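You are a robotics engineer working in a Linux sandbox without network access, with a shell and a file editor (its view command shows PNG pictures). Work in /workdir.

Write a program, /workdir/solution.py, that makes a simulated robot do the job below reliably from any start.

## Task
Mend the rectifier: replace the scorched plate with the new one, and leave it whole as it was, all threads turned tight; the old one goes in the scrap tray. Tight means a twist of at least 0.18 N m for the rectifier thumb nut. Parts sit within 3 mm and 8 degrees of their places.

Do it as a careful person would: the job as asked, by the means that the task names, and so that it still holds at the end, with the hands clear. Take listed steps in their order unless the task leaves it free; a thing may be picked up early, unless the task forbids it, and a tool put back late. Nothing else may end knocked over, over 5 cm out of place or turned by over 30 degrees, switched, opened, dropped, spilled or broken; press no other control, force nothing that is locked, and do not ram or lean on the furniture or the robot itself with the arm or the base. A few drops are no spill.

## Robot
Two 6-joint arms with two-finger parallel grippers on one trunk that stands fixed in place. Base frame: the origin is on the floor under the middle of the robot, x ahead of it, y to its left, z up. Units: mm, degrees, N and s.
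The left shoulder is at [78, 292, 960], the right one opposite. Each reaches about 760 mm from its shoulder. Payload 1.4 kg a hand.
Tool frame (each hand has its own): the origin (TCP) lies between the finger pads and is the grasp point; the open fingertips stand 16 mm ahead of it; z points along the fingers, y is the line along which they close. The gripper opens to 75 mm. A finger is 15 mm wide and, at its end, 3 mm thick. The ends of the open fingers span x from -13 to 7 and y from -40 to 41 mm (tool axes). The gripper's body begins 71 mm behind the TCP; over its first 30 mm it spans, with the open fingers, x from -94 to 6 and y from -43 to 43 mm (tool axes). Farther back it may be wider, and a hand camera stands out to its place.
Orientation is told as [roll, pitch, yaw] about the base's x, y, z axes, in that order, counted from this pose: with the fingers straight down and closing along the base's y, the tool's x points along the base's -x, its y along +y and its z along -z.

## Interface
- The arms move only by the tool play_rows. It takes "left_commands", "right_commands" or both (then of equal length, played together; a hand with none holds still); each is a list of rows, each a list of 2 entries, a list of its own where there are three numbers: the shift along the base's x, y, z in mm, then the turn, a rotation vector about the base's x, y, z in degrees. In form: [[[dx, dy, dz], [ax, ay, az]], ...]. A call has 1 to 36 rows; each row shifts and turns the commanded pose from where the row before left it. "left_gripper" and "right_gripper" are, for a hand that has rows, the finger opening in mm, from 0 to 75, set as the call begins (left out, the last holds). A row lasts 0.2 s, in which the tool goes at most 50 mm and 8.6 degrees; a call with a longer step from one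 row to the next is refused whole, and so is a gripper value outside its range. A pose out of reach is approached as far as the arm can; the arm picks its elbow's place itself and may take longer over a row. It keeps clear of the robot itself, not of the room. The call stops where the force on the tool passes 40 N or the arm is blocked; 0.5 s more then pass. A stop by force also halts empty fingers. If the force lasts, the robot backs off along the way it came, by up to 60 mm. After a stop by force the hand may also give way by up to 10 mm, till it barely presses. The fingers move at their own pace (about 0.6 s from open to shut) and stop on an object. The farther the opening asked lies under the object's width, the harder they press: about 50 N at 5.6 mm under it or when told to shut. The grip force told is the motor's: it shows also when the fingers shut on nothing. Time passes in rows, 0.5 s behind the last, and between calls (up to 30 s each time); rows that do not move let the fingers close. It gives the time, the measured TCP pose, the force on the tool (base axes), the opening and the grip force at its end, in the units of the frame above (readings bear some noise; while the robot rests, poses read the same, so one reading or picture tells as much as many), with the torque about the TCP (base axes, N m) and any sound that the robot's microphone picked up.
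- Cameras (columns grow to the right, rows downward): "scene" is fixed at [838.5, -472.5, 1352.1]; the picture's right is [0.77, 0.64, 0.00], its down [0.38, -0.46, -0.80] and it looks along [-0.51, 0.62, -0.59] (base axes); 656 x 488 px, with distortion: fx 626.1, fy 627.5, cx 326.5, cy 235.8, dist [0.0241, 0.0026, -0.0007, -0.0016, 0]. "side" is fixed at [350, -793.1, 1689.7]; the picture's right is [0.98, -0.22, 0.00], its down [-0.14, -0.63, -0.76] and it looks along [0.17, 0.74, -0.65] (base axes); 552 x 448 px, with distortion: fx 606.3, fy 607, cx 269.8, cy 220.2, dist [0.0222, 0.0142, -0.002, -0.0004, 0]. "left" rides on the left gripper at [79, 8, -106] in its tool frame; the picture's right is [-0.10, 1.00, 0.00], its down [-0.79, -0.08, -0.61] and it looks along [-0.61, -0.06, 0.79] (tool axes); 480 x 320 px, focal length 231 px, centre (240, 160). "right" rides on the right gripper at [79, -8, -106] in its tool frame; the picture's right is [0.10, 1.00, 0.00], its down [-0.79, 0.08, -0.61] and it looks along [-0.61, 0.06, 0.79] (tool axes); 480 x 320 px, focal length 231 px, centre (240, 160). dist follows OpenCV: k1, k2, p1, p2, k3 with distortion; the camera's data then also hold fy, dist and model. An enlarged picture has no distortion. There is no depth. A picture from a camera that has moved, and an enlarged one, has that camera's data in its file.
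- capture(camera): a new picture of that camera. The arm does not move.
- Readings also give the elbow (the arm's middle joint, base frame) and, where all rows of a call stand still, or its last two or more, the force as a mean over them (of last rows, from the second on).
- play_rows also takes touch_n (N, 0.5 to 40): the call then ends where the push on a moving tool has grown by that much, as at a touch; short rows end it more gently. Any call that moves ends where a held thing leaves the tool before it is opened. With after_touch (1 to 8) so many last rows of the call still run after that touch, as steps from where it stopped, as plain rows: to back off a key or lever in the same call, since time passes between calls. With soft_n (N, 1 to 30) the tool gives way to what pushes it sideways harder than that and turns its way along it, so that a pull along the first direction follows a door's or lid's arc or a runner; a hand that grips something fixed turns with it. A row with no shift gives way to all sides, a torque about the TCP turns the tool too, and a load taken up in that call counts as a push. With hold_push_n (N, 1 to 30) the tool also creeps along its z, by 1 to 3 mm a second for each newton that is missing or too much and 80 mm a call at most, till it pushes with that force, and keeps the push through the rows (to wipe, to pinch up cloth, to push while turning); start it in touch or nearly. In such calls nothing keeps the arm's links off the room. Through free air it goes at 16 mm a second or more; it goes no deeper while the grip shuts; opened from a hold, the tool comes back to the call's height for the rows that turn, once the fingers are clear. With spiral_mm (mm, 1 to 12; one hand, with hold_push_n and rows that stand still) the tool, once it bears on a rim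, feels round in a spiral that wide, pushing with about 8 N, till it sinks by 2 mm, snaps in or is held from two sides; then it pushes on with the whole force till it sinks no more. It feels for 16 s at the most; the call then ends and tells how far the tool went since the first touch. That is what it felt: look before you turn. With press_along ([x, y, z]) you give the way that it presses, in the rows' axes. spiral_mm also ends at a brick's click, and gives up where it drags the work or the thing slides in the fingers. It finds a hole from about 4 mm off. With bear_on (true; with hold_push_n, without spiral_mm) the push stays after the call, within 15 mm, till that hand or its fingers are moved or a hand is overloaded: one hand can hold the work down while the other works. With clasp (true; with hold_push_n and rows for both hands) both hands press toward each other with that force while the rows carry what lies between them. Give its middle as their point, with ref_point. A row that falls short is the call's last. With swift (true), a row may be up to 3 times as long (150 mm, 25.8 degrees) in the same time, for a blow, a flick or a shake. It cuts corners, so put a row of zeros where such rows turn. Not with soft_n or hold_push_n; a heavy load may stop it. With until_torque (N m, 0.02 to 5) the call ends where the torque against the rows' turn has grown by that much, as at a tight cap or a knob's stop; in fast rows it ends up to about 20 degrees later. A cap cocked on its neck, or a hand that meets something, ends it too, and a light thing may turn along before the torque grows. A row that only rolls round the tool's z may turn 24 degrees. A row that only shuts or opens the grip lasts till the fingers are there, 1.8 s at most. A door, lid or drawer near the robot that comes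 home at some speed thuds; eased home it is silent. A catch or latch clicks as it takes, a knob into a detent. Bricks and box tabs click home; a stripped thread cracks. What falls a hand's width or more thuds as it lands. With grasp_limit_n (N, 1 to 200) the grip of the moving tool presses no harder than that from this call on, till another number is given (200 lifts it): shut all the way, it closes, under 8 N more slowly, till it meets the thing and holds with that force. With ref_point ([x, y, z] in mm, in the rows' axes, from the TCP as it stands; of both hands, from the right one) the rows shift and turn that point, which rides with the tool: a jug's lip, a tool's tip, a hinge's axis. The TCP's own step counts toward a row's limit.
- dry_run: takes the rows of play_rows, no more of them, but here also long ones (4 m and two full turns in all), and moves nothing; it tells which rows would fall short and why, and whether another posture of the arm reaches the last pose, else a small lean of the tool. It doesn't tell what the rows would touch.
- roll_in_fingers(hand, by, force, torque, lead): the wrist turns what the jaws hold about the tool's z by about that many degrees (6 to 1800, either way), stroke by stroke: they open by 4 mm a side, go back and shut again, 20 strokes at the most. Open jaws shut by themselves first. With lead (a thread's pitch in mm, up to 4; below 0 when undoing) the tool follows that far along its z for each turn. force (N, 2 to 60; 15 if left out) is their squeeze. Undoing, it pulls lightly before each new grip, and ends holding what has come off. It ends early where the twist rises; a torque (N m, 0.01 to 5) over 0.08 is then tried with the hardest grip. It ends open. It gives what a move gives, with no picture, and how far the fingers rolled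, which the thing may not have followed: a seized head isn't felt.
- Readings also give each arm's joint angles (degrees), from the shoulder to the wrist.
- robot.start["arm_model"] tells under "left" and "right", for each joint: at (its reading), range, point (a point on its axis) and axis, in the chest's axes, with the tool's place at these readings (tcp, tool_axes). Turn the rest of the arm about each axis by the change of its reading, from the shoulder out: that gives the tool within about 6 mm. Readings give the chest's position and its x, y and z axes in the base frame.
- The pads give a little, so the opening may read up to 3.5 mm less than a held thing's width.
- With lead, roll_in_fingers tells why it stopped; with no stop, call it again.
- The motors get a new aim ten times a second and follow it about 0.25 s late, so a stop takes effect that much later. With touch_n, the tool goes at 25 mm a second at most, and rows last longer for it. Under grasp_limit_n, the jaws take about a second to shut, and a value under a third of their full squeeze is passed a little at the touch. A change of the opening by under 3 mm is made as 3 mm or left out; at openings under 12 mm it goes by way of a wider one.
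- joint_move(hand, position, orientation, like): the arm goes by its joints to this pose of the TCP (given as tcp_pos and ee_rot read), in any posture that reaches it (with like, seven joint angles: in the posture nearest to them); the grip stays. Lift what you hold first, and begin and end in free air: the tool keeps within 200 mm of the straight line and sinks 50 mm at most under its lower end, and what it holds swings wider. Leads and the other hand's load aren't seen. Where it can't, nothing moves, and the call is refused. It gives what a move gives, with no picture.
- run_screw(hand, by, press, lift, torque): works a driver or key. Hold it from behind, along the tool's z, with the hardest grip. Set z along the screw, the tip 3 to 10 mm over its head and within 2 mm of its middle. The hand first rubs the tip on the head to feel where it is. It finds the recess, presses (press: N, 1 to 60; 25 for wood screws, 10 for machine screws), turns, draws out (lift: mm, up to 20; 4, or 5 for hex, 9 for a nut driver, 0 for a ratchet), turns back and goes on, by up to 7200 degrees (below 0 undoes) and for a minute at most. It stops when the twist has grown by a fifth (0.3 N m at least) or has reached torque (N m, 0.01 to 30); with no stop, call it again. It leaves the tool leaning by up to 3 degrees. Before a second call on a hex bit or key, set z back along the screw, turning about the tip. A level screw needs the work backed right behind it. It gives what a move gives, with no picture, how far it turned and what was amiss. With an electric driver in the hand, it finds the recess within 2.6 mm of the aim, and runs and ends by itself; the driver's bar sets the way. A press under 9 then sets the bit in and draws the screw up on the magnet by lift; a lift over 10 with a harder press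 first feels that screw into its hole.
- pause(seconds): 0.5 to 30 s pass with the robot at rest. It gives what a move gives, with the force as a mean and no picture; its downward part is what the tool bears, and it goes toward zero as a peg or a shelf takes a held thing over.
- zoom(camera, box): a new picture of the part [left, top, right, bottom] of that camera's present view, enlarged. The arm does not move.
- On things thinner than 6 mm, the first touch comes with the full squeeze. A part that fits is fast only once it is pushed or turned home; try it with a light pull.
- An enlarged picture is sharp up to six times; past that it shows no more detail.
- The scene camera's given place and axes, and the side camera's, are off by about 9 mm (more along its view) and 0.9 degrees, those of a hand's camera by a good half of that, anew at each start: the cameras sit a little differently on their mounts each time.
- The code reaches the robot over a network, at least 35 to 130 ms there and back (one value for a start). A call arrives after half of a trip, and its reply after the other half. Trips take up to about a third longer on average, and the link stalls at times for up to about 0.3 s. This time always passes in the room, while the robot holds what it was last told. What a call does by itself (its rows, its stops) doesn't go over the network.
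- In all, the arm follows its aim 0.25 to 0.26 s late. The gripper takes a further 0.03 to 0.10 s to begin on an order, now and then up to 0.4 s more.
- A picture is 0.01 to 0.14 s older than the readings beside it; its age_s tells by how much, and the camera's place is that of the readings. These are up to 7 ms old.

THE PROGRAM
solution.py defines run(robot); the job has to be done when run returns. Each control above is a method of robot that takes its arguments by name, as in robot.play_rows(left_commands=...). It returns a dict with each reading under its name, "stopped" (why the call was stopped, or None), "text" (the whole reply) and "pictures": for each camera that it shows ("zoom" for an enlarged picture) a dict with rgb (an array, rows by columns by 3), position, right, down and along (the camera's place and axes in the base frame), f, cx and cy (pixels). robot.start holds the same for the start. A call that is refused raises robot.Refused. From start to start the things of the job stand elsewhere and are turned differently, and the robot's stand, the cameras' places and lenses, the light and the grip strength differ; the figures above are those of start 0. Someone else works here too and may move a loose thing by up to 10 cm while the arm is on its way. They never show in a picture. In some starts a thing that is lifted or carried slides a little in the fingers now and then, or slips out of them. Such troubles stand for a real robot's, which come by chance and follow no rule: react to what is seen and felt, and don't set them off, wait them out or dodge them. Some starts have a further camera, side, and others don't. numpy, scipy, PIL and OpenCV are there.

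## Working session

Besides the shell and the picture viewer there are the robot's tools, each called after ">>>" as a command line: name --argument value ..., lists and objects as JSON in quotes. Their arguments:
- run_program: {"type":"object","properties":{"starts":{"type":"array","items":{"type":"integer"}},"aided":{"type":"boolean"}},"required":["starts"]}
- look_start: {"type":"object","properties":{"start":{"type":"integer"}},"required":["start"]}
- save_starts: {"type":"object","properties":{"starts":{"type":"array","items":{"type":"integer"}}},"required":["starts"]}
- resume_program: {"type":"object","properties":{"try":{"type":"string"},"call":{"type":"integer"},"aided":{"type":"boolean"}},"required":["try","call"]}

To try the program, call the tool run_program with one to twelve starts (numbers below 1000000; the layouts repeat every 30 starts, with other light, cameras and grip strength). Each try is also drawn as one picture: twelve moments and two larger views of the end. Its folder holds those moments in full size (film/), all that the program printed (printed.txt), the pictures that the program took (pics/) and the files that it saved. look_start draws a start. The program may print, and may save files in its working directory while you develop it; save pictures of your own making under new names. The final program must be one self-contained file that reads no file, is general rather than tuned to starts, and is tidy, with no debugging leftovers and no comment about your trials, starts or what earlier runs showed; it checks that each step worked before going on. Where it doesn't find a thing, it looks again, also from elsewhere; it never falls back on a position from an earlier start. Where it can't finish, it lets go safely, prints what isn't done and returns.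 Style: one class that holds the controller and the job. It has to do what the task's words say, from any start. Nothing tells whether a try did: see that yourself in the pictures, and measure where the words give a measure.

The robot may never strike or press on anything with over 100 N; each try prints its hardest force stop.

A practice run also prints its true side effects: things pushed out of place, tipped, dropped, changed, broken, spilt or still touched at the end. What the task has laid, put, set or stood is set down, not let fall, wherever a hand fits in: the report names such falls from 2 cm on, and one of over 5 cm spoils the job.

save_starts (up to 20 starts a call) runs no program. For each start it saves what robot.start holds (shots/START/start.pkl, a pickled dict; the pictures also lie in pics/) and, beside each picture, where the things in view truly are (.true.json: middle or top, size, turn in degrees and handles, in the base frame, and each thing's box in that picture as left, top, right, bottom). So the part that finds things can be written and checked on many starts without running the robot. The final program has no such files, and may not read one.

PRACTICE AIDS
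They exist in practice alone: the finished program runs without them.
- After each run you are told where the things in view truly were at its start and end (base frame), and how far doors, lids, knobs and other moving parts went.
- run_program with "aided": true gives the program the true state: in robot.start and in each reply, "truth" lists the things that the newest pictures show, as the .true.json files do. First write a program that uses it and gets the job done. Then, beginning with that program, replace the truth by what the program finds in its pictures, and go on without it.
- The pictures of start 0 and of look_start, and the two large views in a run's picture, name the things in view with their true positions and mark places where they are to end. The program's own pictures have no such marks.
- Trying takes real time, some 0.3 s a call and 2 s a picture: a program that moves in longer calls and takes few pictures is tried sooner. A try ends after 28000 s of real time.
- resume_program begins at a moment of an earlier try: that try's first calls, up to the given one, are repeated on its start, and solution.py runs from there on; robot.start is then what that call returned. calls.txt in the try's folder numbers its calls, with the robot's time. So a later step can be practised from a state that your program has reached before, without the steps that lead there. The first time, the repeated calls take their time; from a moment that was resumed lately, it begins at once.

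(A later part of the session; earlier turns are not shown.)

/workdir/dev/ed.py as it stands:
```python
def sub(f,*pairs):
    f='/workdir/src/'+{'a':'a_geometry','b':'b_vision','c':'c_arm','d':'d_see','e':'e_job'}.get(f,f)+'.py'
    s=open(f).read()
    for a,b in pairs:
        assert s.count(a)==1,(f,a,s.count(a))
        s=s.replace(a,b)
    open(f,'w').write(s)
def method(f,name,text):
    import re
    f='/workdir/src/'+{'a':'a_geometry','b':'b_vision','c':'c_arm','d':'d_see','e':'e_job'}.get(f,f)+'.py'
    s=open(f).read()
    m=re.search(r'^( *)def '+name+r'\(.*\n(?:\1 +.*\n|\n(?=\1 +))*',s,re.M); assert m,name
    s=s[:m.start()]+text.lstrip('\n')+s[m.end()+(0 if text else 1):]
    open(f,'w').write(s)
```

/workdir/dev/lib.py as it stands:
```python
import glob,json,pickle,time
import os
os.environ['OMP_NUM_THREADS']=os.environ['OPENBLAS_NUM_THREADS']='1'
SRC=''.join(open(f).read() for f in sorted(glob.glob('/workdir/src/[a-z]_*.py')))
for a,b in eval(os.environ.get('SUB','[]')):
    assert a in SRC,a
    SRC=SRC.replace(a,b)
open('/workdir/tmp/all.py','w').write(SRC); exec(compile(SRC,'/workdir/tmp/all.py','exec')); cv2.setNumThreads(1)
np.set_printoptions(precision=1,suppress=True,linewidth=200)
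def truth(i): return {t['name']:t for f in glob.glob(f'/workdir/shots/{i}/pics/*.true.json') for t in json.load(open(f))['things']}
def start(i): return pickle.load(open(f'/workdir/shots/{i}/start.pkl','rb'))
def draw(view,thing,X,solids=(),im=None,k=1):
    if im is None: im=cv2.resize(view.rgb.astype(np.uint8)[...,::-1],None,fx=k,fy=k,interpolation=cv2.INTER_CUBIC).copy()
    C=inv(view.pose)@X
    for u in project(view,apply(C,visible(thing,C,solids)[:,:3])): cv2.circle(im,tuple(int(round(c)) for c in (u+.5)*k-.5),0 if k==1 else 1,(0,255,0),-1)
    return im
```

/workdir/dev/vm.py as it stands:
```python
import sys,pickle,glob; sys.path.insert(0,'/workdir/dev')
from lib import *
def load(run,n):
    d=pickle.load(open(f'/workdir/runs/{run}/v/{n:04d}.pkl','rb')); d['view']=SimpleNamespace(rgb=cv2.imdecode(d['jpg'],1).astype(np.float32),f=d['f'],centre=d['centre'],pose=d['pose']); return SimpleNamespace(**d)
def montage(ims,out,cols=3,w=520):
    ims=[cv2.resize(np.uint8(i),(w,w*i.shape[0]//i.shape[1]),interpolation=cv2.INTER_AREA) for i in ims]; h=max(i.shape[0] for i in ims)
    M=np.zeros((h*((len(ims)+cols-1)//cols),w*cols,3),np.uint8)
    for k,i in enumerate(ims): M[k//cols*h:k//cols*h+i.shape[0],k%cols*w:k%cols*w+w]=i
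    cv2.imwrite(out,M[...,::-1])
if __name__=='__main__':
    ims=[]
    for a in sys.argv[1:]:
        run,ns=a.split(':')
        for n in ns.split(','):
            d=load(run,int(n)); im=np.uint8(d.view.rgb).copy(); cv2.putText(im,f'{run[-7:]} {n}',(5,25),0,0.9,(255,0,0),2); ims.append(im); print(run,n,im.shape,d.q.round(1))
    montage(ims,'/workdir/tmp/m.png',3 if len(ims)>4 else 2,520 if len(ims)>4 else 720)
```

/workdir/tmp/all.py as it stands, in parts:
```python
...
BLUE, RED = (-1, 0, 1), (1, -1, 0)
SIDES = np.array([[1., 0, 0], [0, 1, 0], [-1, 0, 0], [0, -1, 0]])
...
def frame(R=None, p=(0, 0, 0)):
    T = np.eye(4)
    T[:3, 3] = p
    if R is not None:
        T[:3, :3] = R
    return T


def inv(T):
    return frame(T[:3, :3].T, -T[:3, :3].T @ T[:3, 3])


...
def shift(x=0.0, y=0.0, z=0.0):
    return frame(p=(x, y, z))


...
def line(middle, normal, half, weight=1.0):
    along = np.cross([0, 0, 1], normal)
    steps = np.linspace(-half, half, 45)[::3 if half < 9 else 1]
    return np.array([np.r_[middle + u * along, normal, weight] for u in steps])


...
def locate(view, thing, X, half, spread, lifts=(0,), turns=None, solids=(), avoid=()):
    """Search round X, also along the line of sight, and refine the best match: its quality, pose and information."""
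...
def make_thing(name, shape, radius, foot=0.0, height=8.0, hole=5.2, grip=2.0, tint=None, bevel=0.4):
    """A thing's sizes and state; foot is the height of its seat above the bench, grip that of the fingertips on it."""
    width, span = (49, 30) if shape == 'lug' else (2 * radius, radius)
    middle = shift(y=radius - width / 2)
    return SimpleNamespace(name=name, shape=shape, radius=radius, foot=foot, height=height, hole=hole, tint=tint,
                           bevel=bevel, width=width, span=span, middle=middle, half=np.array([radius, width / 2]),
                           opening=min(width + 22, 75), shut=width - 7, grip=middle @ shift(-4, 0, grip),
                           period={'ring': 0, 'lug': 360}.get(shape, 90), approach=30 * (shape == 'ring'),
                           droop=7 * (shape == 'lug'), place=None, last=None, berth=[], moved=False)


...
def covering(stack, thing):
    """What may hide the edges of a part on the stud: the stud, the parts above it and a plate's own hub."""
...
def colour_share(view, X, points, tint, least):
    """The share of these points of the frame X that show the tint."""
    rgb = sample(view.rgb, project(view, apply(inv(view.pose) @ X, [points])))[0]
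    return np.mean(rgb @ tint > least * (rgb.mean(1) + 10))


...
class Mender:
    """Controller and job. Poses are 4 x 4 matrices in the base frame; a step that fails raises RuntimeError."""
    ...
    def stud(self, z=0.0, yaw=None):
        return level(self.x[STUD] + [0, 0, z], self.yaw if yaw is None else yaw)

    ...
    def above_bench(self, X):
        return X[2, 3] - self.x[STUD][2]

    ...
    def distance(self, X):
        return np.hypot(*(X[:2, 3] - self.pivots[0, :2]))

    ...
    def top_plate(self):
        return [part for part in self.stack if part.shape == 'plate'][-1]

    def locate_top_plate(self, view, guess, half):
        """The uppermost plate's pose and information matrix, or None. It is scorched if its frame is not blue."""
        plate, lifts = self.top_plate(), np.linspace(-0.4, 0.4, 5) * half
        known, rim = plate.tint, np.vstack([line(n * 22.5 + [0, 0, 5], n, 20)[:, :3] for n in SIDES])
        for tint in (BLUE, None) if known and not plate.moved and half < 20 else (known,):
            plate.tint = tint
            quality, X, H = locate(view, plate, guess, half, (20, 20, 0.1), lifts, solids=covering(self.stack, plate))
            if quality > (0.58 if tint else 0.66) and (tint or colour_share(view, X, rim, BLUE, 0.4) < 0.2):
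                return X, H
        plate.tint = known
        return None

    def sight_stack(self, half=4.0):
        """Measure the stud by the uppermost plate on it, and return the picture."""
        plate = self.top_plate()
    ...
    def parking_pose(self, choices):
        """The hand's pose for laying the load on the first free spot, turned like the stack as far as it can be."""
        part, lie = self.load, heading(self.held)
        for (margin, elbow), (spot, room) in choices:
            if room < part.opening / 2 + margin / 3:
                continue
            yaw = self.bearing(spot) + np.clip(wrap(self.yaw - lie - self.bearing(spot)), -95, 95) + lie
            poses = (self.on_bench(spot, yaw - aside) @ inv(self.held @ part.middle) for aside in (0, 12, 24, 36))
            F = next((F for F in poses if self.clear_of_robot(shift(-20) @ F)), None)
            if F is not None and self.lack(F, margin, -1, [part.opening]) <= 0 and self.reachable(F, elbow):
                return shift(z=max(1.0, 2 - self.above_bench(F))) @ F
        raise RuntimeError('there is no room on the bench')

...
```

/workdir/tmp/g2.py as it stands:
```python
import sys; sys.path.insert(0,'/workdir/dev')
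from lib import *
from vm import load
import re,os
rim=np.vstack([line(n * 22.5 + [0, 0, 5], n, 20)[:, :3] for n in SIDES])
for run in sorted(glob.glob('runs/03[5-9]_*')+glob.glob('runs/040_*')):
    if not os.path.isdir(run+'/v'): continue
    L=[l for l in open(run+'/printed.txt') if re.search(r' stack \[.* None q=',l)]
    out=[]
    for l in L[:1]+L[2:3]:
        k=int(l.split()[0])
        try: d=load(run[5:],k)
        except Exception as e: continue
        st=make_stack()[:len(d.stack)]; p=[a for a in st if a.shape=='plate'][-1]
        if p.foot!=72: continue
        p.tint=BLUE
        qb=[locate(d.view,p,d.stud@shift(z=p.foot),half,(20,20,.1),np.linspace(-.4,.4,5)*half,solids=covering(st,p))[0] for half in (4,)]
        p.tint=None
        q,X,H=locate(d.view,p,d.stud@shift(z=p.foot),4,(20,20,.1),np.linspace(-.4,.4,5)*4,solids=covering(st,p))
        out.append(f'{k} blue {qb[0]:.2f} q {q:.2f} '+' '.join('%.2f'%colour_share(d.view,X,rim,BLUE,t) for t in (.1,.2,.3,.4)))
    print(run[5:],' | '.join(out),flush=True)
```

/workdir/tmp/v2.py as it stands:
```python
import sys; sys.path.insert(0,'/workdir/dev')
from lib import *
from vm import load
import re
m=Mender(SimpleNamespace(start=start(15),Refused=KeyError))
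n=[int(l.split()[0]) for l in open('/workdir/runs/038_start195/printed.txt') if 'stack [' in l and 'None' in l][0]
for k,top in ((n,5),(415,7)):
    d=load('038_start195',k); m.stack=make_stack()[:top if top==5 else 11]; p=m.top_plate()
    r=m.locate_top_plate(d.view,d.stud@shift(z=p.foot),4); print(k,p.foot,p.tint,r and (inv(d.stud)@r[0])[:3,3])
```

```bash
cd /workdir && python - <<'E'
import sys; sys.path.insert(0,'/workdir/dev')
from ed import *
sub('b',("droop=7 * (shape == 'lug'), place=None, last=None, berth=[], moved=False)",
         "droop=7 * (shape == 'lug'), place=None, last=None, berth=[], moved=False, sound=False)"))
method('d','locate_top_plate','''
    def locate_top_plate(self, view, guess, half):
        """The uppermost plate's pose and information matrix, or None. It is scorched if it has shown no blue frame."""
        plate, lifts = self.top_plate(), np.linspace(-0.4, 0.4, 5) * half
        known, rim = plate.tint, np.vstack([line(n * 22.5 + [0, 0, 5], n, 20)[:, :3] for n in SIDES])
        for tint in (BLUE, None) if known and half < 20 and not (plate.sound or plate.moved) else (known,):
            plate.tint = tint
            quality, X, H = locate(view, plate, guess, half, (20, 20, 0.1), lifts, solids=covering(self.stack, plate))
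            if quality > (0.58 if tint else 0.66) and (tint or colour_share(view, X, rim, BLUE, 0.18) < 0.2):
                plate.sound = bool(tint)
                return X, H
        plate.tint = known
        return None
''')
sub('e',("""                return shift(z=max(1.0, 2 - self.above_bench(F))) @ F
""","""                clearance = np.interp(self.distance(F), (230, 330), (2.5, 1.0))  # the folded arm gives less
                return shift(z=clearance + max(0, 1 - self.above_bench(F))) @ F
"""))
E
awk 'length>120{print FILENAME": "FNR}' src/*.py; diff -r tmp/src_v8 src
cat > tmp/g4.py <<'E'
import sys; sys.path.insert(0,'/workdir/dev')
from lib import *
from vm import load
for sound in (False,True):
  for k in (8,10,12):
    m=Mender(SimpleNamespace(start=start(4),Refused=KeyError)); d=load('040_start244',k); p=m.top_plate(); p.sound=sound
    for half in (4,16):
        r=m.locate_top_plate(d.view,d.stud@shift(z=p.foot),half); print(sound,k,half,p.tint,p.sound,r and (inv(d.stud)@r[0])[:3,3])
        if r: break
E
python tmp/g4.py; python tmp/v2.py
```

```text
diff -r tmp/src_v8/b_vision.py src/b_vision.py
158c158
<                            droop=7 * (shape == 'lug'), place=None, last=None, berth=[], moved=False)
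---
>                            droop=7 * (shape == 'lug'), place=None, last=None, berth=[], moved=False, sound=False)
diff -r tmp/src_v8/d_see.py src/d_see.py
49c49
<         """The uppermost plate's pose and information matrix, or None. It is scorched if its frame is not blue."""
---
>         """The uppermost plate's pose and information matrix, or None. It is scorched if it has shown no blue frame."""
52c52
<         for tint in (BLUE, None) if known and not plate.moved and half < 20 else (known,):
---
>         for tint in (BLUE, None) if known and half < 20 and not (plate.sound or plate.moved) else (known,):
55c55,56
<             if quality > (0.58 if tint else 0.66) and (tint or colour_share(view, X, rim, BLUE, 0.4) < 0.2):
---
>             if quality > (0.58 if tint else 0.66) and (tint or colour_share(view, X, rim, BLUE, 0.18) < 0.2):
>                 plate.sound = bool(tint)
diff -r tmp/src_v8/e_job.py src/e_job.py
97c97,98
<                 return shift(z=max(1.0, 2 - self.above_bench(F))) @ F
---
>                 clearance = np.interp(self.distance(F), (230, 330), (2.5, 1.0))  # the folded arm gives less
>                 return shift(z=clearance + max(0, 1 - self.above_bench(F))) @ F
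False 8 4 (-1, 0, 1) False None
False 8 16 (-1, 0, 1) True [ 1.9 -8.7 87.2]
False 10 4 (-1, 0, 1) False None
False 10 16 (-1, 0, 1) True [-1.2 -7.7 87.7]
False 12 4 (-1, 0, 1) True [-1.4 -4.3 89.7]
True 8 4 (-1, 0, 1) True None
True 8 16 (-1, 0, 1) True [ 1.9 -8.7 87.2]
True 10 4 (-1, 0, 1) True None
True 10 16 (-1, 0, 1) True [-1.2 -7.7 87.7]
True 12 4 (-1, 0, 1) True [-1.4 -4.3 89.7]
163 72 None [ 0.4 -1.1 71.8]
415 88 (-1, 0, 1) [-1.3  0.9 88.6]
```

```bash
cd /workdir && timeout 400 python tmp/t.py '[3,9,14,22]'
```

```text
 3 lim 26 lean 20 v3 n857 [   0 -120] | [   0 -104][ -40 -104][  40 -104][ -80 -104][-136  -96][  72 -112] tray tilt 0 z 4 j4 59 | 0 0 0 0 0 0 0 arc 130 6s
 9 lim 25 lean 20 v3 n707 [-88 -88] | [ -72 -104][-112  -80][-152  -80][-192  -88][-240  -56][-112 -136] tray tilt 0 z 4 j4 71 | 0 0 -12 0 0 0 0 arc 130 5s
14 lim 25 lean 20 v3 n675 [   0 -120] | [   0 -104][ -40 -104][  40 -104][ -80 -104][-144  -96][ 72 -96] tray tilt 8 z 7 j4 44 | 0 0 -24 0 0 0 0 arc 130 6s
22 lim 26 lean 20 v3 n769 [   0 -120] | [   0 -104][ -40 -104][-96 -88][  40 -128][-152  -96][ -80 -144] tray tilt 8 z 7 j4 41 | 0 0 0 0 0 0 0 arc 130 6s
```

```bash
cd /workdir && sed -i 's/for half in (4,)\]/for half in (16,)]/' tmp/g2.py && timeout 500 python tmp/g2.py | grep -o 'blue [0-9.]*' | sort | tail -4; cat src/[a-z]_*.py > solution.py && python -m py_compile solution.py && cp solution.py tmp/final_v9.py && cp -r src tmp/src_v9 && grep -c 'harness' solution.py; wc -l solution.py
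```

```text
blue 0.36
blue 0.38
blue 0.39
blue 0.40
0
1400 solution.py
```

>>> run_program --starts '[260,261,262,263,264,265,266,267,268,269,270,271]'

```text
start 260: the program ran to its end; ended at 981 s after 433 calls; force stops 0; side effects: none; picture: runs/041_start260/film.png
truly, at the start (base frame, mm): black lug middle [468.0, 199.0, 776.0], turned -45.0 degrees; rectifier plate middle [477.0, 209.0, 784.0], turned -45.0 degrees; rectifier plate middle [477.0, 209.0, 800.0], turned -45.0 degrees; new plate middle [368.0, 311.0, 760.0], turned -45.0 degrees; rectifier plate middle [477.0, 209.0, 832.0], turned -45.0 degrees; red lug middle [468.0, 199.0, 840.0], turned -45.0 degrees; stack insulator middle [477.0, 209.0, 848.0], turned -45.0 degrees; pressure ring middle [477.0, 209.0, 856.0], turned -45.0 degrees; rectifier thumb nut middle [477.0, 209.0, 867.0], turned -45.0 degrees; scorched plate middle [477.0, 209.0, 816.0], turned -45.0 degrees; scrap top [589.0, 76.0, 744.0], turned -47.0 degrees; plate rest middle [368.0, 311.0, 751.0], turned -45.0 degrees; vacuum tube middle [442.0, 421.0, 787.0], turned -45.0 degrees; vacuum tube middle [477.0, 385.0, 789.0], turned -45.0 degrees; vacuum tube middle [407.0, 456.0, 785.0], turned -45.0 degrees; vacuum tube middle [513.0, 350.0, 785.0], turned -45.0 degrees
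truly, at the end (base frame, mm): black lug middle [467.0, 199.0, 776.0], turned -46.0 degrees; rectifier plate middle [477.0, 208.0, 784.0], turned -46.0 degrees; rectifier plate middle [477.0, 208.0, 800.0], turned -46.0 degrees; new plate middle [477.0, 208.0, 816.0], turned -45.0 degrees; rectifier plate middle [477.0, 208.0, 832.0], turned -45.0 degrees; red lug middle [468.0, 199.0, 840.0], turned -45.0 degrees; stack insulator middle [477.0, 208.0, 848.0], turned -46.0 degrees; pressure ring middle [477.0, 208.0, 856.0], turned -40.0 degrees; rectifier thumb nut middle [477.0, 208.0, 867.0], turned -103.0 degrees; scorched plate middle [586.0, 78.0, 748.0], turned -23.0 degrees; scrap top [589.0, 76.0, 744.0], turned -47.0 degrees; plate rest middle [366.0, 310.0, 751.0], turned -45.0 degrees; rectifier block middle [477.0, 208.0, 809.0], turned -46.0 degrees; vacuum tube middle [477.0, 385.0, 789.0], turned -45.0 degrees; vacuum tube middle [513.0, 350.0, 785.0], turned -45.0 degrees; vacuum tube middle [442.0, 421.0, 787.0], turned -45.0 degrees
truly, parts that move: winder spindle turns from 0 (shut) to 360 (open) degrees: 0 at the start, 0 to 0 on the way, 0 at the end; counter reset key slides from 0 (shut) to 2 (open) mm: -0 at the start, -0 to -0 on the way, -0 at the end; winder crank turns from 0 (shut) to 360 (open) degrees: 0 at the start, 0 to 0 on the way, 0 at the end
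Trouble: the spacer does not show on the stud
The rectifier is mended.

start 261: the program ran to its end; ended at 1153 s after 536 calls; force stops 0; side effects: none; picture: runs/041_start261/film.png
truly, at the start (base frame, mm): black lug middle [503.0, 22.0, 776.0], turned -45.0 degrees; rectifier plate middle [513.0, 32.0, 784.0], turned -45.0 degrees; rectifier plate middle [513.0, 32.0, 800.0], turned -45.0 degrees; new plate middle [403.0, 135.0, 760.0], turned -45.0 degrees; rectifier plate middle [513.0, 32.0, 832.0], turned -45.0 degrees; red lug middle [503.0, 22.0, 840.0], turned -45.0 degrees; stack insulator middle [513.0, 32.0, 848.0], turned -45.0 degrees; pressure ring middle [513.0, 32.0, 856.0], turned -45.0 degrees; rectifier thumb nut middle [513.0, 32.0, 867.0], turned -45.0 degrees; scorched plate middle [513.0, 32.0, 816.0], turned -45.0 degrees; scrap top [559.0, -121.0, 744.0], turned -39.0 degrees; plate rest middle [403.0, 135.0, 751.0], turned -45.0 degrees; vacuum tube middle [442.0, 279.0, 785.0], turned -45.0 degrees; vacuum tube middle [477.0, 244.0, 787.0], turned -45.0 degrees; vacuum tube middle [513.0, 209.0, 789.0], turned -45.0 degrees; vacuum tube middle [548.0, 173.0, 785.0], turned -45.0 degrees
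truly, at the end (base frame, mm): black lug middle [503.0, 22.0, 776.0], turned -44.0 degrees; rectifier plate middle [512.0, 32.0, 784.0], turned -44.0 degrees; rectifier plate middle [512.0, 32.0, 800.0], turned -44.0 degrees; new plate middle [512.0, 32.0, 816.0], turned -44.0 degrees; rectifier plate middle [513.0, 32.0, 832.0], turned -45.0 degrees; red lug middle [503.0, 22.0, 840.0], turned -45.0 degrees; stack insulator middle [513.0, 32.0, 848.0], turned -43.0 degrees; pressure ring middle [512.0, 32.0, 856.0], turned -38.0 degrees; rectifier thumb nut middle [513.0, 32.0, 867.0], turned -43.0 degrees; scorched plate middle [556.0, -119.0, 748.0], turned -40.0 degrees; scrap top [559.0, -121.0, 744.0], turned -39.0 degrees; plate rest middle [401.0, 135.0, 751.0], turned -45.0 degrees; vacuum tube middle [513.0, 209.0, 789.0], turned -45.0 degrees; vacuum tube middle [477.0, 244.0, 787.0], turned -45.0 degrees; vacuum tube middle [548.0, 173.0, 785.0], turned -45.0 degrees; rectifier block middle [513.0, 32.0, 809.0], turned -45.0 degrees
truly, parts that move: winder spindle turns from 0 (shut) to 360 (open) degrees: 0 at the start, 0 to 0 on the way, 0 at the end
The rectifier is mended.

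start 262: the program ran to its end; ended at 1751 s after 748 calls; force stops 0; side effects: none; picture: runs/041_start262/film.png
truly, at the start (base frame, mm): black lug middle [538.0, 199.0, 776.0], turned -45.0 degrees; rectifier plate middle [548.0, 209.0, 784.0], turned -45.0 degrees; plate spacer middle [548.0, 209.0, 792.0], turned -45.0 degrees; rectifier plate middle [548.0, 209.0, 800.0], turned -45.0 degrees; plate spacer middle [548.0, 209.0, 808.0], turned -45.0 degrees; new plate middle [438.0, 311.0, 760.0], turned -45.0 degrees; plate spacer middle [548.0, 209.0, 824.0], turned -45.0 degrees; rectifier plate middle [548.0, 209.0, 832.0], turned -45.0 degrees; red lug middle [538.0, 199.0, 840.0], turned -45.0 degrees; stack insulator middle [548.0, 209.0, 848.0], turned -45.0 degrees; pressure ring middle [548.0, 209.0, 856.0], turned -45.0 degrees; rectifier thumb nut middle [548.0, 209.0, 867.0], turned -45.0 degrees; scorched plate middle [548.0, 209.0, 816.0], turned -45.0 degrees; scrap top [611.0, 76.0, 744.0], turned -70.0 degrees; plate rest middle [438.0, 311.0, 751.0], turned -45.0 degrees; vacuum tube middle [477.0, 456.0, 785.0], turned -45.0 degrees
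truly, at the end (base frame, mm): black lug middle [538.0, 199.0, 776.0], turned -45.0 degrees; rectifier plate middle [548.0, 208.0, 784.0], turned -45.0 degrees; plate spacer middle [548.0, 208.0, 792.0], turned -45.0 degrees; rectifier plate middle [548.0, 208.0, 800.0], turned -45.0 degrees; plate spacer middle [548.0, 208.0, 808.0], turned -45.0 degrees; new plate middle [548.0, 209.0, 816.0], turned -45.0 degrees; plate spacer middle [548.0, 209.0, 824.0], turned -38.0 degrees; rectifier plate middle [548.0, 209.0, 832.0], turned -46.0 degrees; red lug middle [538.0, 199.0, 840.0], turned -45.0 degrees; stack insulator middle [548.0, 209.0, 848.0], turned -40.0 degrees; pressure ring middle [548.0, 209.0, 856.0], turned -40.0 degrees; rectifier thumb nut middle [548.0, 208.0, 867.0], turned -106.0 degrees; scorched plate middle [608.0, 75.0, 748.0], turned -23.0 degrees; scrap top [611.0, 76.0, 744.0], turned -70.0 degrees; plate rest middle [436.0, 310.0, 751.0], turned -45.0 degrees; rectifier block middle [548.0, 208.0, 809.0], turned -45.0 degrees
Trouble: the red lug has turned on the stud
Trouble: the red lug has turned on the stud
The rectifier is mended.

start 263: the program ran to its end; ended at 1004 s after 445 calls; force stops 0; side effects: none; picture: runs/041_start263/film.png
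truly, at the start (base frame, mm): black lug middle [468.0, 199.0, 776.0], turned -45.0 degrees; rectifier plate middle [477.0, 209.0, 784.0], turned -45.0 degrees; rectifier plate middle [477.0, 209.0, 800.0], turned -45.0 degrees; new plate middle [368.0, 311.0, 760.0], turned -45.0 degrees; rectifier plate middle [477.0, 209.0, 832.0], turned -45.0 degrees; red lug middle [468.0, 199.0, 840.0], turned -45.0 degrees; stack insulator middle [477.0, 209.0, 848.0], turned -45.0 degrees; pressure ring middle [477.0, 209.0, 856.0], turned -45.0 degrees; rectifier thumb nut middle [477.0, 209.0, 867.0], turned -45.0 degrees; scorched plate middle [477.0, 209.0, 816.0], turned -45.0 degrees; scrap top [603.0, 109.0, 744.0], turned -52.0 degrees; plate rest middle [368.0, 311.0, 751.0], turned -45.0 degrees; vacuum tube middle [442.0, 421.0, 787.0], turned -45.0 degrees; vacuum tube middle [407.0, 456.0, 785.0], turned -45.0 degrees; vacuum tube middle [477.0, 385.0, 789.0], turned -45.0 degrees; rectifier block middle [477.0, 209.0, 809.0], turned -45.0 degrees
truly, at the end (base frame, mm): black lug middle [468.0, 203.0, 776.0], turned -50.0 degrees; rectifier plate middle [478.0, 212.0, 784.0], turned -50.0 degrees; rectifier plate middle [478.0, 212.0, 800.0], turned -50.0 degrees; new plate middle [478.0, 211.0, 816.0], turned -50.0 degrees; rectifier plate middle [478.0, 212.0, 832.0], turned -51.0 degrees; red lug middle [468.0, 204.0, 840.0], turned -51.0 degrees; stack insulator middle [479.0, 212.0, 848.0], turned -45.0 degrees; pressure ring middle [478.0, 212.0, 856.0], turned -46.0 degrees; rectifier thumb nut middle [478.0, 212.0, 867.0], turned -113.0 degrees; scorched plate middle [603.0, 108.0, 748.0], turned -9.0 degrees; scrap top [603.0, 109.0, 744.0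], turned -52.0 degrees; plate rest middle [367.0, 311.0, 751.0], turned -45.0 degrees; rectifier block middle [478.0, 212.0, 809.0], turned -50.0 degrees; vacuum tube middle [477.0, 385.0, 789.0], turned -45.0 degrees; vacuum tube middle [513.0, 350.0, 785.0], turned -45.0 degrees; vacuum tube middle [442.0, 421.0, 787.0], turned -45.0 degrees
truly, parts that move: winder spindle turns from 0 (shut) to 360 (open) degrees: 0 at the start, 0 to 0 on the way, 0 at the end; counter reset key slides from 0 (shut) to 2 (open) mm: -0 at the start, -0 to -0 on the way, -0 at the end; winder crank turns from 0 (shut) to 360 (open) degrees: 0 at the start, 0 to 0 on the way, 0 at the end
The rectifier is mended.

start 264: the program ran to its end; ended at 988 s after 435 calls; force stops 0; side effects: none; picture: runs/041_start264/film.png
truly, at the start (base frame, mm): black lug middle [432.0, 93.0, 776.0], turned -45.0 degrees; rectifier plate middle [442.0, 103.0, 784.0], turned -45.0 degrees; rectifier plate middle [442.0, 103.0, 800.0], turned -45.0 degrees; new plate middle [332.0, 205.0, 760.0], turned -45.0 degrees; rectifier plate middle [442.0, 103.0, 832.0], turned -45.0 degrees; red lug middle [432.0, 93.0, 840.0], turned -45.0 degrees; stack insulator middle [442.0, 103.0, 848.0], turned -45.0 degrees; pressure ring middle [442.0, 103.0, 856.0], turned -45.0 degrees; rectifier thumb nut middle [442.0, 103.0, 867.0], turned -45.0 degrees; scorched plate middle [442.0, 103.0, 816.0], turned -45.0 degrees; scrap top [526.0, -47.0, 744.0], turned -44.0 degrees; vacuum tube middle [406.0, 315.0, 787.0], turned -45.0 degrees; vacuum tube middle [442.0, 279.0, 789.0], turned -45.0 degrees; vacuum tube middle [371.0, 350.0, 785.0], turned -45.0 degrees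; plate rest middle [332.0, 205.0, 751.0], turned -45.0 degrees; vacuum tube middle [477.0, 244.0, 785.0], turned -45.0 degrees
truly, at the end (base frame, mm): black lug middle [433.0, 94.0, 776.0], turned -45.0 degrees; rectifier plate middle [442.0, 103.0, 784.0], turned -45.0 degrees; rectifier plate middle [442.0, 103.0, 800.0], turned -45.0 degrees; new plate middle [442.0, 103.0, 816.0], turned -45.0 degrees; rectifier plate middle [442.0, 103.0, 832.0], turned -46.0 degrees; red lug middle [432.0, 93.0, 840.0], turned -46.0 degrees; stack insulator middle [442.0, 103.0, 848.0], turned -53.0 degrees; pressure ring middle [442.0, 103.0, 856.0], turned -40.0 degrees; rectifier thumb nut middle [442.0, 103.0, 867.0], turned -106.0 degrees; scorched plate middle [512.0, -41.0, 748.0], turned -38.0 degrees; scrap top [526.0, -47.0, 744.0], turned -44.0 degrees; plate rest middle [332.0, 205.0, 751.0], turned -45.0 degrees; vacuum tube middle [442.0, 279.0, 789.0], turned -45.0 degrees; rectifier block middle [442.0, 103.0, 809.0], turned -45.0 degrees; vacuum tube middle [406.0, 315.0, 787.0], turned -45.0 degrees; vacuum tube middle [477.0, 244.0, 785.0], turned -45.0 degrees
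truly, parts that move: winder spindle turns from 0 (shut) to 360 (open) degrees: 0 at the start, 0 to 0 on the way, 0 at the end; counter reset key slides from 0 (shut) to 2 (open) mm: -0 at the start, -0 to -0 on the way, -0 at the end
Trouble: stopped in row 7 (left hand): the held thing left the tool; the commanded pose is now the measured one
The rectifier is mended.

start 265: the program ran to its end; ended at 1043 s after 472 calls; force stops 0; side effects: none; picture: runs/041_start265/film.png
truly, at the start (base frame, mm): black lug middle [432.0, 93.0, 776.0], turned -45.0 degrees; rectifier plate middle [442.0, 103.0, 784.0], turned -45.0 degrees; rectifier plate middle [442.0, 103.0, 800.0], turned -45.0 degrees; new plate middle [332.0, 205.0, 760.0], turned -45.0 degrees; rectifier plate middle [442.0, 103.0, 832.0], turned -45.0 degrees; red lug middle [432.0, 93.0, 840.0], turned -45.0 degrees; stack insulator middle [442.0, 103.0, 848.0], turned -45.0 degrees; pressure ring middle [442.0, 103.0, 856.0], turned -45.0 degrees; rectifier thumb nut middle [442.0, 103.0, 867.0], turned -45.0 degrees; scorched plate middle [442.0, 103.0, 816.0], turned -45.0 degrees; scrap top [520.0, -50.0, 744.0], turned -32.0 degrees; plate rest middle [332.0, 205.0, 751.0], turned -45.0 degrees; vacuum tube middle [442.0, 279.0, 789.0], turned -45.0 degrees; vacuum tube middle [406.0, 315.0, 787.0], turned -45.0 degrees; rectifier block middle [442.0, 103.0, 809.0], turned -45.0 degrees; vacuum tube middle [371.0, 350.0, 785.0], turned -45.0 degrees
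truly, at the end (base frame, mm): black lug middle [432.0, 93.0, 776.0], turned -45.0 degrees; rectifier plate middle [442.0, 103.0, 784.0], turned -45.0 degrees; rectifier plate middle [442.0, 103.0, 800.0], turned -45.0 degrees; new plate middle [442.0, 102.0, 816.0], turned -46.0 degrees; rectifier plate middle [442.0, 102.0, 832.0], turned -42.0 degrees; red lug middle [433.0, 93.0, 840.0], turned -47.0 degrees; stack insulator middle [443.0, 103.0, 848.0], turned -39.0 degrees; pressure ring middle [442.0, 102.0, 856.0], turned -38.0 degrees; rectifier thumb nut middle [442.0, 103.0, 867.0], turned -92.0 degrees; scorched plate middle [510.0, -36.0, 748.0], turned -37.0 degrees; scrap top [520.0, -50.0, 744.0], turned -32.0 degrees; plate rest middle [332.0, 205.0, 751.0], turned -45.0 degrees; vacuum tube middle [442.0, 279.0, 789.0], turned -45.0 degrees; rectifier block middle [442.0, 103.0, 809.0], turned -45.0 degrees; vacuum tube middle [406.0, 315.0, 787.0], turned -45.0 degrees; vacuum tube middle [477.0, 244.0, 785.0], turned -45.0 degrees
truly, parts that move: winder spindle turns from 0 (shut) to 360 (open) degrees: 0 at the start, 0 to 0 on the way, 0 at the end; counter reset key slides from 0 (shut) to 2 (open) mm: -0 at the start, -0 to -0 on the way, -0 at the end
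Trouble: the fingers missed the thumb nut
The rectifier is mended.

start 266: the program ran to its end; ended at 980 s after 439 calls; force stops 0; side effects: none; picture: runs/041_start266/film.png
truly, at the start (base frame, mm): black lug middle [468.0, 129.0, 776.0], turned -45.0 degrees; rectifier plate middle [477.0, 138.0, 784.0], turned -45.0 degrees; plate spacer middle [477.0, 138.0, 792.0], turned -45.0 degrees; rectifier plate middle [477.0, 138.0, 800.0], turned -45.0 degrees; plate spacer middle [477.0, 138.0, 808.0], turned -45.0 degrees; new plate middle [368.0, 241.0, 760.0], turned -45.0 degrees; plate spacer middle [477.0, 138.0, 824.0], turned -45.0 degrees; rectifier plate middle [477.0, 138.0, 832.0], turned -45.0 degrees; red lug middle [468.0, 129.0, 840.0], turned -45.0 degrees; stack insulator middle [477.0, 138.0, 848.0], turned -45.0 degrees; pressure ring middle [477.0, 138.0, 856.0], turned -45.0 degrees; rectifier thumb nut middle [477.0, 138.0, 867.0], turned -45.0 degrees; scorched plate middle [477.0, 138.0, 816.0], turned -45.0 degrees; scrap top [544.0, -14.0, 744.0], turned -50.0 degrees; plate rest middle [368.0, 241.0, 751.0], turned -45.0 degrees; vacuum tube middle [442.0, 350.0, 787.0], turned -45.0 degrees
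truly, at the end (base frame, mm): black lug middle [467.0, 128.0, 776.0], turned -46.0 degrees; rectifier plate middle [477.0, 137.0, 784.0], turned -46.0 degrees; plate spacer middle [477.0, 137.0, 792.0], turned -46.0 degrees; rectifier plate middle [477.0, 137.0, 800.0], turned -46.0 degrees; plate spacer middle [477.0, 137.0, 808.0], turned -46.0 degrees; new plate middle [476.0, 137.0, 816.0], turned -46.0 degrees; plate spacer middle [476.0, 137.0, 824.0], turned -41.0 degrees; rectifier plate middle [477.0, 137.0, 832.0], turned -47.0 degrees; red lug middle [466.0, 128.0, 840.0], turned -48.0 degrees; stack insulator middle [477.0, 137.0, 848.0], turned -41.0 degrees; pressure ring middle [476.0, 137.0, 856.0], turned -42.0 degrees; rectifier thumb nut middle [477.0, 137.0, 867.0], turned -108.0 degrees; scorched plate middle [536.0, -6.0, 748.0], turned -34.0 degrees; scrap top [544.0, -14.0, 744.0], turned -50.0 degrees; plate rest middle [366.0, 240.0, 751.0], turned -45.0 degrees; rectifier block middle [477.0, 137.0, 809.0], turned -46.0 degrees
The rectifier is mended.

start 267: the program ran to its end; ended at 1002 s after 441 calls; force stops 0; side effects: none; picture: runs/041_start267/film.png
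truly, at the start (base frame, mm): black lug middle [397.0, 58.0, 776.0], turned -45.0 degrees; rectifier plate middle [407.0, 67.0, 784.0], turned -45.0 degrees; plate spacer middle [407.0, 67.0, 792.0], turned -45.0 degrees; rectifier plate middle [407.0, 67.0, 800.0], turned -45.0 degrees; plate spacer middle [407.0, 67.0, 808.0], turned -45.0 degrees; new plate middle [297.0, 170.0, 760.0], turned -45.0 degrees; plate spacer middle [407.0, 67.0, 824.0], turned -45.0 degrees; rectifier plate middle [407.0, 67.0, 832.0], turned -45.0 degrees; red lug middle [397.0, 58.0, 840.0], turned -45.0 degrees; stack insulator middle [407.0, 67.0, 848.0], turned -45.0 degrees; pressure ring middle [407.0, 67.0, 856.0], turned -45.0 degrees; rectifier thumb nut middle [407.0, 67.0, 867.0], turned -45.0 degrees; scorched plate middle [407.0, 67.0, 816.0], turned -45.0 degrees; scrap top [487.0, -102.0, 744.0], turned -49.0 degrees; plate rest middle [297.0, 170.0, 751.0], turned -45.0 degrees; vacuum tube middle [407.0, 244.0, 789.0], turned -45.0 degrees
truly, at the end (base frame, mm): black lug middle [397.0, 57.0, 776.0], turned -45.0 degrees; rectifier plate middle [406.0, 67.0, 784.0], turned -45.0 degrees; plate spacer middle [406.0, 67.0, 792.0], turned -45.0 degrees; rectifier plate middle [406.0, 67.0, 800.0], turned -45.0 degrees; plate spacer middle [406.0, 67.0, 808.0], turned -45.0 degrees; new plate middle [406.0, 67.0, 816.0], turned -45.0 degrees; plate spacer middle [406.0, 67.0, 824.0], turned -37.0 degrees; rectifier plate middle [406.0, 67.0, 832.0], turned -46.0 degrees; red lug middle [397.0, 58.0, 840.0], turned -47.0 degrees; stack insulator middle [406.0, 67.0, 848.0], turned -42.0 degrees; pressure ring middle [407.0, 67.0, 856.0], turned -41.0 degrees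; rectifier thumb nut middle [407.0, 67.0, 867.0], turned -91.0 degrees; scorched plate middle [470.0, -90.0, 748.0], turned -43.0 degrees; scrap top [487.0, -102.0, 744.0], turned -49.0 degrees; plate rest middle [296.0, 170.0, 751.0], turned -45.0 degrees; vacuum tube middle [407.0, 244.0, 789.0], turned -45.0 degrees
The rectifier is mended.

start 268: the program ran to its end; ended at 1005 s after 466 calls; force stops 0; side effects: none; picture: runs/041_start268/film.png
truly, at the start (base frame, mm): black lug middle [468.0, 129.0, 776.0], turned -45.0 degrees; rectifier plate middle [477.0, 138.0, 784.0], turned -45.0 degrees; rectifier plate middle [477.0, 138.0, 800.0], turned -45.0 degrees; new plate middle [368.0, 241.0, 760.0], turned -45.0 degrees; rectifier plate middle [477.0, 138.0, 832.0], turned -45.0 degrees; red lug middle [468.0, 129.0, 840.0], turned -45.0 degrees; stack insulator middle [477.0, 138.0, 848.0], turned -45.0 degrees; pressure ring middle [477.0, 138.0, 856.0], turned -45.0 degrees; rectifier thumb nut middle [477.0, 138.0, 867.0], turned -45.0 degrees; scorched plate middle [477.0, 138.0, 816.0], turned -45.0 degrees; scrap top [572.0, -4.0, 744.0], turned -67.0 degrees; plate rest middle [368.0, 241.0, 751.0], turned -45.0 degrees; vacuum tube middle [442.0, 350.0, 787.0], turned -45.0 degrees; vacuum tube middle [406.0, 386.0, 785.0], turned -45.0 degrees; vacuum tube middle [477.0, 315.0, 789.0], turned -45.0 degrees; vacuum tube middle [513.0, 280.0, 785.0], turned -45.0 degrees
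truly, at the end (base frame, mm): black lug middle [468.0, 129.0, 776.0], turned -46.0 degrees; rectifier plate middle [477.0, 138.0, 784.0], turned -46.0 degrees; rectifier plate middle [477.0, 138.0, 800.0], turned -46.0 degrees; new plate middle [477.0, 138.0, 816.0], turned -46.0 degrees; rectifier plate middle [477.0, 139.0, 832.0], turned -47.0 degrees; red lug middle [467.0, 130.0, 840.0], turned -47.0 degrees; stack insulator middle [477.0, 139.0, 848.0], turned -47.0 degrees; pressure ring middle [477.0, 139.0, 856.0], turned -40.0 degrees; rectifier thumb nut middle [477.0, 138.0, 867.0], turned -103.0 degrees; scorched plate middle [571.0, -2.0, 748.0], turned -32.0 degrees; scrap top [572.0, -4.0, 744.0], turned -67.0 degrees; plate rest middle [366.0, 240.0, 751.0], turned -45.0 degrees; rectifier block middle [477.0, 138.0, 809.0], turned -46.0 degrees; vacuum tube middle [477.0, 315.0, 789.0], turned -45.0 degrees; vacuum tube middle [513.0, 280.0, 785.0], turned -45.0 degrees; vacuum tube middle [442.0, 350.0, 787.0], turned -45.0 degrees
truly, parts that move: winder spindle turns from 0 (shut) to 360 (open) degrees: 0 at the start, 0 to 0 on the way, 0 at the end; counter reset key slides from 0 (shut) to 2 (open) mm: -0 at the start, -0 to -0 on the way, -0 at the end; winder crank turns from 0 (shut) to 360 (open) degrees: 0 at the start, 0 to 0 on the way, 0 at the end
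The rectifier is mended.

start 269: the program ran to its end; ended at 955 s after 431 calls; force stops 0; side effects: none; picture: runs/041_start269/film.png
truly, at the start (base frame, mm): black lug middle [468.0, 199.0, 776.0], turned -45.0 degrees; rectifier plate middle [477.0, 209.0, 784.0], turned -45.0 degrees; rectifier plate middle [477.0, 209.0, 800.0], turned -45.0 degrees; new plate middle [368.0, 311.0, 760.0], turned -45.0 degrees; rectifier plate middle [477.0, 209.0, 832.0], turned -45.0 degrees; red lug middle [468.0, 199.0, 840.0], turned -45.0 degrees; stack insulator middle [477.0, 209.0, 848.0], turned -45.0 degrees; pressure ring middle [477.0, 209.0, 856.0], turned -45.0 degrees; rectifier thumb nut middle [477.0, 209.0, 867.0], turned -45.0 degrees; scorched plate middle [477.0, 209.0, 816.0], turned -45.0 degrees; scrap top [565.0, 42.0, 744.0], turned -58.0 degrees; plate rest middle [368.0, 311.0, 751.0], turned -45.0 degrees; vacuum tube middle [442.0, 421.0, 787.0], turned -45.0 degrees; vacuum tube middle [406.0, 456.0, 785.0], turned -45.0 degrees; vacuum tube middle [477.0, 386.0, 789.0], turned -45.0 degrees; rectifier block middle [477.0, 209.0, 809.0], turned -45.0 degrees
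truly, at the end (base frame, mm): black lug middle [467.0, 199.0, 776.0], turned -46.0 degrees; rectifier plate middle [477.0, 209.0, 784.0], turned -46.0 degrees; rectifier plate middle [477.0, 209.0, 800.0], turned -46.0 degrees; new plate middle [476.0, 209.0, 816.0], turned -46.0 degrees; rectifier plate middle [477.0, 209.0, 832.0], turned -47.0 degrees; red lug middle [468.0, 200.0, 840.0], turned -46.0 degrees; stack insulator middle [477.0, 209.0, 848.0], turned -44.0 degrees; pressure ring middle [477.0, 209.0, 856.0], turned -46.0 degrees; rectifier thumb nut middle [477.0, 209.0, 867.0], turned -108.0 degrees; scorched plate middle [564.0, 41.0, 748.0], turned -28.0 degrees; scrap top [565.0, 42.0, 744.0], turned -58.0 degrees; plate rest middle [367.0, 311.0, 751.0], turned -45.0 degrees; rectifier block middle [477.0, 209.0, 809.0], turned -46.0 degrees; vacuum tube middle [477.0, 386.0, 789.0], turned -45.0 degrees; vacuum tube middle [513.0, 350.0, 785.0], turned -45.0 degrees; vacuum tube middle [442.0, 421.0, 787.0], turned -45.0 degrees
truly, parts that move: winder spindle turns from 0 (shut) to 360 (open) degrees: 0 at the start, 0 to 0 on the way, 0 at the end; counter reset key slides from 0 (shut) to 2 (open) mm: -0 at the start, -0 to -0 on the way, -0 at the end; winder crank turns from 0 (shut) to 360 (open) degrees: 0 at the start, 0 to 0 on the way, 0 at the end
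The rectifier is mended.

start 270: the program ran to its end; ended at 1153 s after 523 calls; force stops 0; side effects: none; picture: runs/041_start270/film.png
truly, at the start (base frame, mm): black lug middle [538.0, 128.0, 776.0], turned -45.0 degrees; rectifier plate middle [548.0, 138.0, 784.0], turned -45.0 degrees; rectifier plate middle [548.0, 138.0, 800.0], turned -45.0 degrees; new plate middle [438.0, 240.0, 760.0], turned -45.0 degrees; rectifier plate middle [548.0, 138.0, 832.0], turned -45.0 degrees; red lug middle [538.0, 128.0, 840.0], turned -45.0 degrees; stack insulator middle [548.0, 138.0, 848.0], turned -45.0 degrees; pressure ring middle [548.0, 138.0, 856.0], turned -45.0 degrees; rectifier thumb nut middle [548.0, 138.0, 867.0], turned -45.0 degrees; scorched plate middle [548.0, 138.0, 816.0], turned -45.0 degrees; scrap top [621.0, -16.0, 744.0], turned -44.0 degrees; plate rest middle [438.0, 240.0, 751.0], turned -45.0 degrees; vacuum tube middle [477.0, 385.0, 785.0], turned -45.0 degrees; vacuum tube middle [513.0, 350.0, 787.0], turned -45.0 degrees; vacuum tube middle [548.0, 315.0, 789.0], turned -45.0 degrees; vacuum tube middle [583.0, 279.0, 785.0], turned -45.0 degrees
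truly, at the end (base frame, mm): black lug middle [539.0, 129.0, 776.0], turned -45.0 degrees; rectifier plate middle [549.0, 138.0, 784.0], turned -45.0 degrees; rectifier plate middle [549.0, 138.0, 800.0], turned -45.0 degrees; new plate middle [548.0, 137.0, 816.0], turned -45.0 degrees; rectifier plate middle [548.0, 138.0, 832.0], turned -46.0 degrees; red lug middle [539.0, 129.0, 840.0], turned -46.0 degrees; stack insulator middle [548.0, 138.0, 848.0], turned -56.0 degrees; pressure ring middle [548.0, 138.0, 856.0], turned -56.0 degrees; rectifier thumb nut middle [548.0, 138.0, 867.0], turned -117.0 degrees; scorched plate middle [608.0, -12.0, 748.0], turned -31.0 degrees; scrap top [621.0, -16.0, 744.0], turned -44.0 degrees; plate rest middle [436.0, 241.0, 751.0], turned -45.0 degrees; rectifier block middle [548.0, 138.0, 809.0], turned -45.0 degrees; vacuum tube middle [548.0, 315.0, 789.0], turned -45.0 degrees; vacuum tube middle [583.0, 279.0, 785.0], turned -45.0 degrees; vacuum tube middle [513.0, 350.0, 787.0], turned -45.0 degrees
truly, parts that move: winder spindle turns from 0 (shut) to 360 (open) degrees: 0 at the start, 0 to 0 on the way, 0 at the end; counter reset key slides from 0 (shut) to 2 (open) mm: -0 at the start, -0 to -0 on the way, -0 at the end
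The rectifier is mended.

start 271: the program ran to its end; ended at 1006 s after 455 calls; force stops 0; side effects: none; picture: runs/041_start271/film.png
truly, at the start (base frame, mm): black lug middle [503.0, 93.0, 776.0], turned -45.0 degrees; rectifier plate middle [513.0, 103.0, 784.0], turned -45.0 degrees; rectifier plate middle [513.0, 103.0, 800.0], turned -45.0 degrees; new plate middle [403.0, 205.0, 760.0], turned -45.0 degrees; rectifier plate middle [513.0, 103.0, 832.0], turned -45.0 degrees; red lug middle [503.0, 93.0, 840.0], turned -45.0 degrees; stack insulator middle [513.0, 103.0, 848.0], turned -45.0 degrees; pressure ring middle [513.0, 103.0, 856.0], turned -45.0 degrees; rectifier thumb nut middle [513.0, 103.0, 867.0], turned -45.0 degrees; scorched plate middle [513.0, 103.0, 816.0], turned -45.0 degrees; scrap top [551.0, -54.0, 744.0], turned -32.0 degrees; vacuum tube middle [442.0, 350.0, 785.0], turned -45.0 degrees; vacuum tube middle [477.0, 315.0, 787.0], turned -45.0 degrees; plate rest middle [403.0, 205.0, 751.0], turned -45.0 degrees; vacuum tube middle [513.0, 279.0, 789.0], turned -45.0 degrees; vacuum tube middle [548.0, 244.0, 785.0], turned -45.0 degrees
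truly, at the end (base frame, mm): black lug middle [503.0, 93.0, 776.0], turned -45.0 degrees; rectifier plate middle [513.0, 102.0, 784.0], turned -45.0 degrees; rectifier plate middle [513.0, 102.0, 800.0], turned -45.0 degrees; new plate middle [512.0, 102.0, 816.0], turned -46.0 degrees; rectifier plate middle [512.0, 103.0, 832.0], turned -46.0 degrees; red lug middle [502.0, 94.0, 840.0], turned -47.0 degrees; stack insulator middle [513.0, 103.0, 848.0], turned -57.0 degrees; pressure ring middle [512.0, 103.0, 856.0], turned -38.0 degrees; rectifier thumb nut middle [513.0, 102.0, 867.0], turned -103.0 degrees; scorched plate middle [553.0, -51.0, 748.0], turned -36.0 degrees; scrap top [551.0, -54.0, 744.0], turned -32.0 degrees; plate rest middle [400.0, 204.0, 751.0], turned -45.0 degrees; rectifier block middle [513.0, 102.0, 809.0], turned -45.0 degrees; vacuum tube middle [513.0, 279.0, 789.0], turned -45.0 degrees; vacuum tube middle [477.0, 315.0, 787.0], turned -45.0 degrees; vacuum tube middle [548.0, 244.0, 785.0], turned -45.0 degrees
truly, parts that move: winder spindle turns from 0 (shut) to 360 (open) degrees: 0 at the start, 0 to 0 on the way, 0 at the end
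The rectifier is mended.
```

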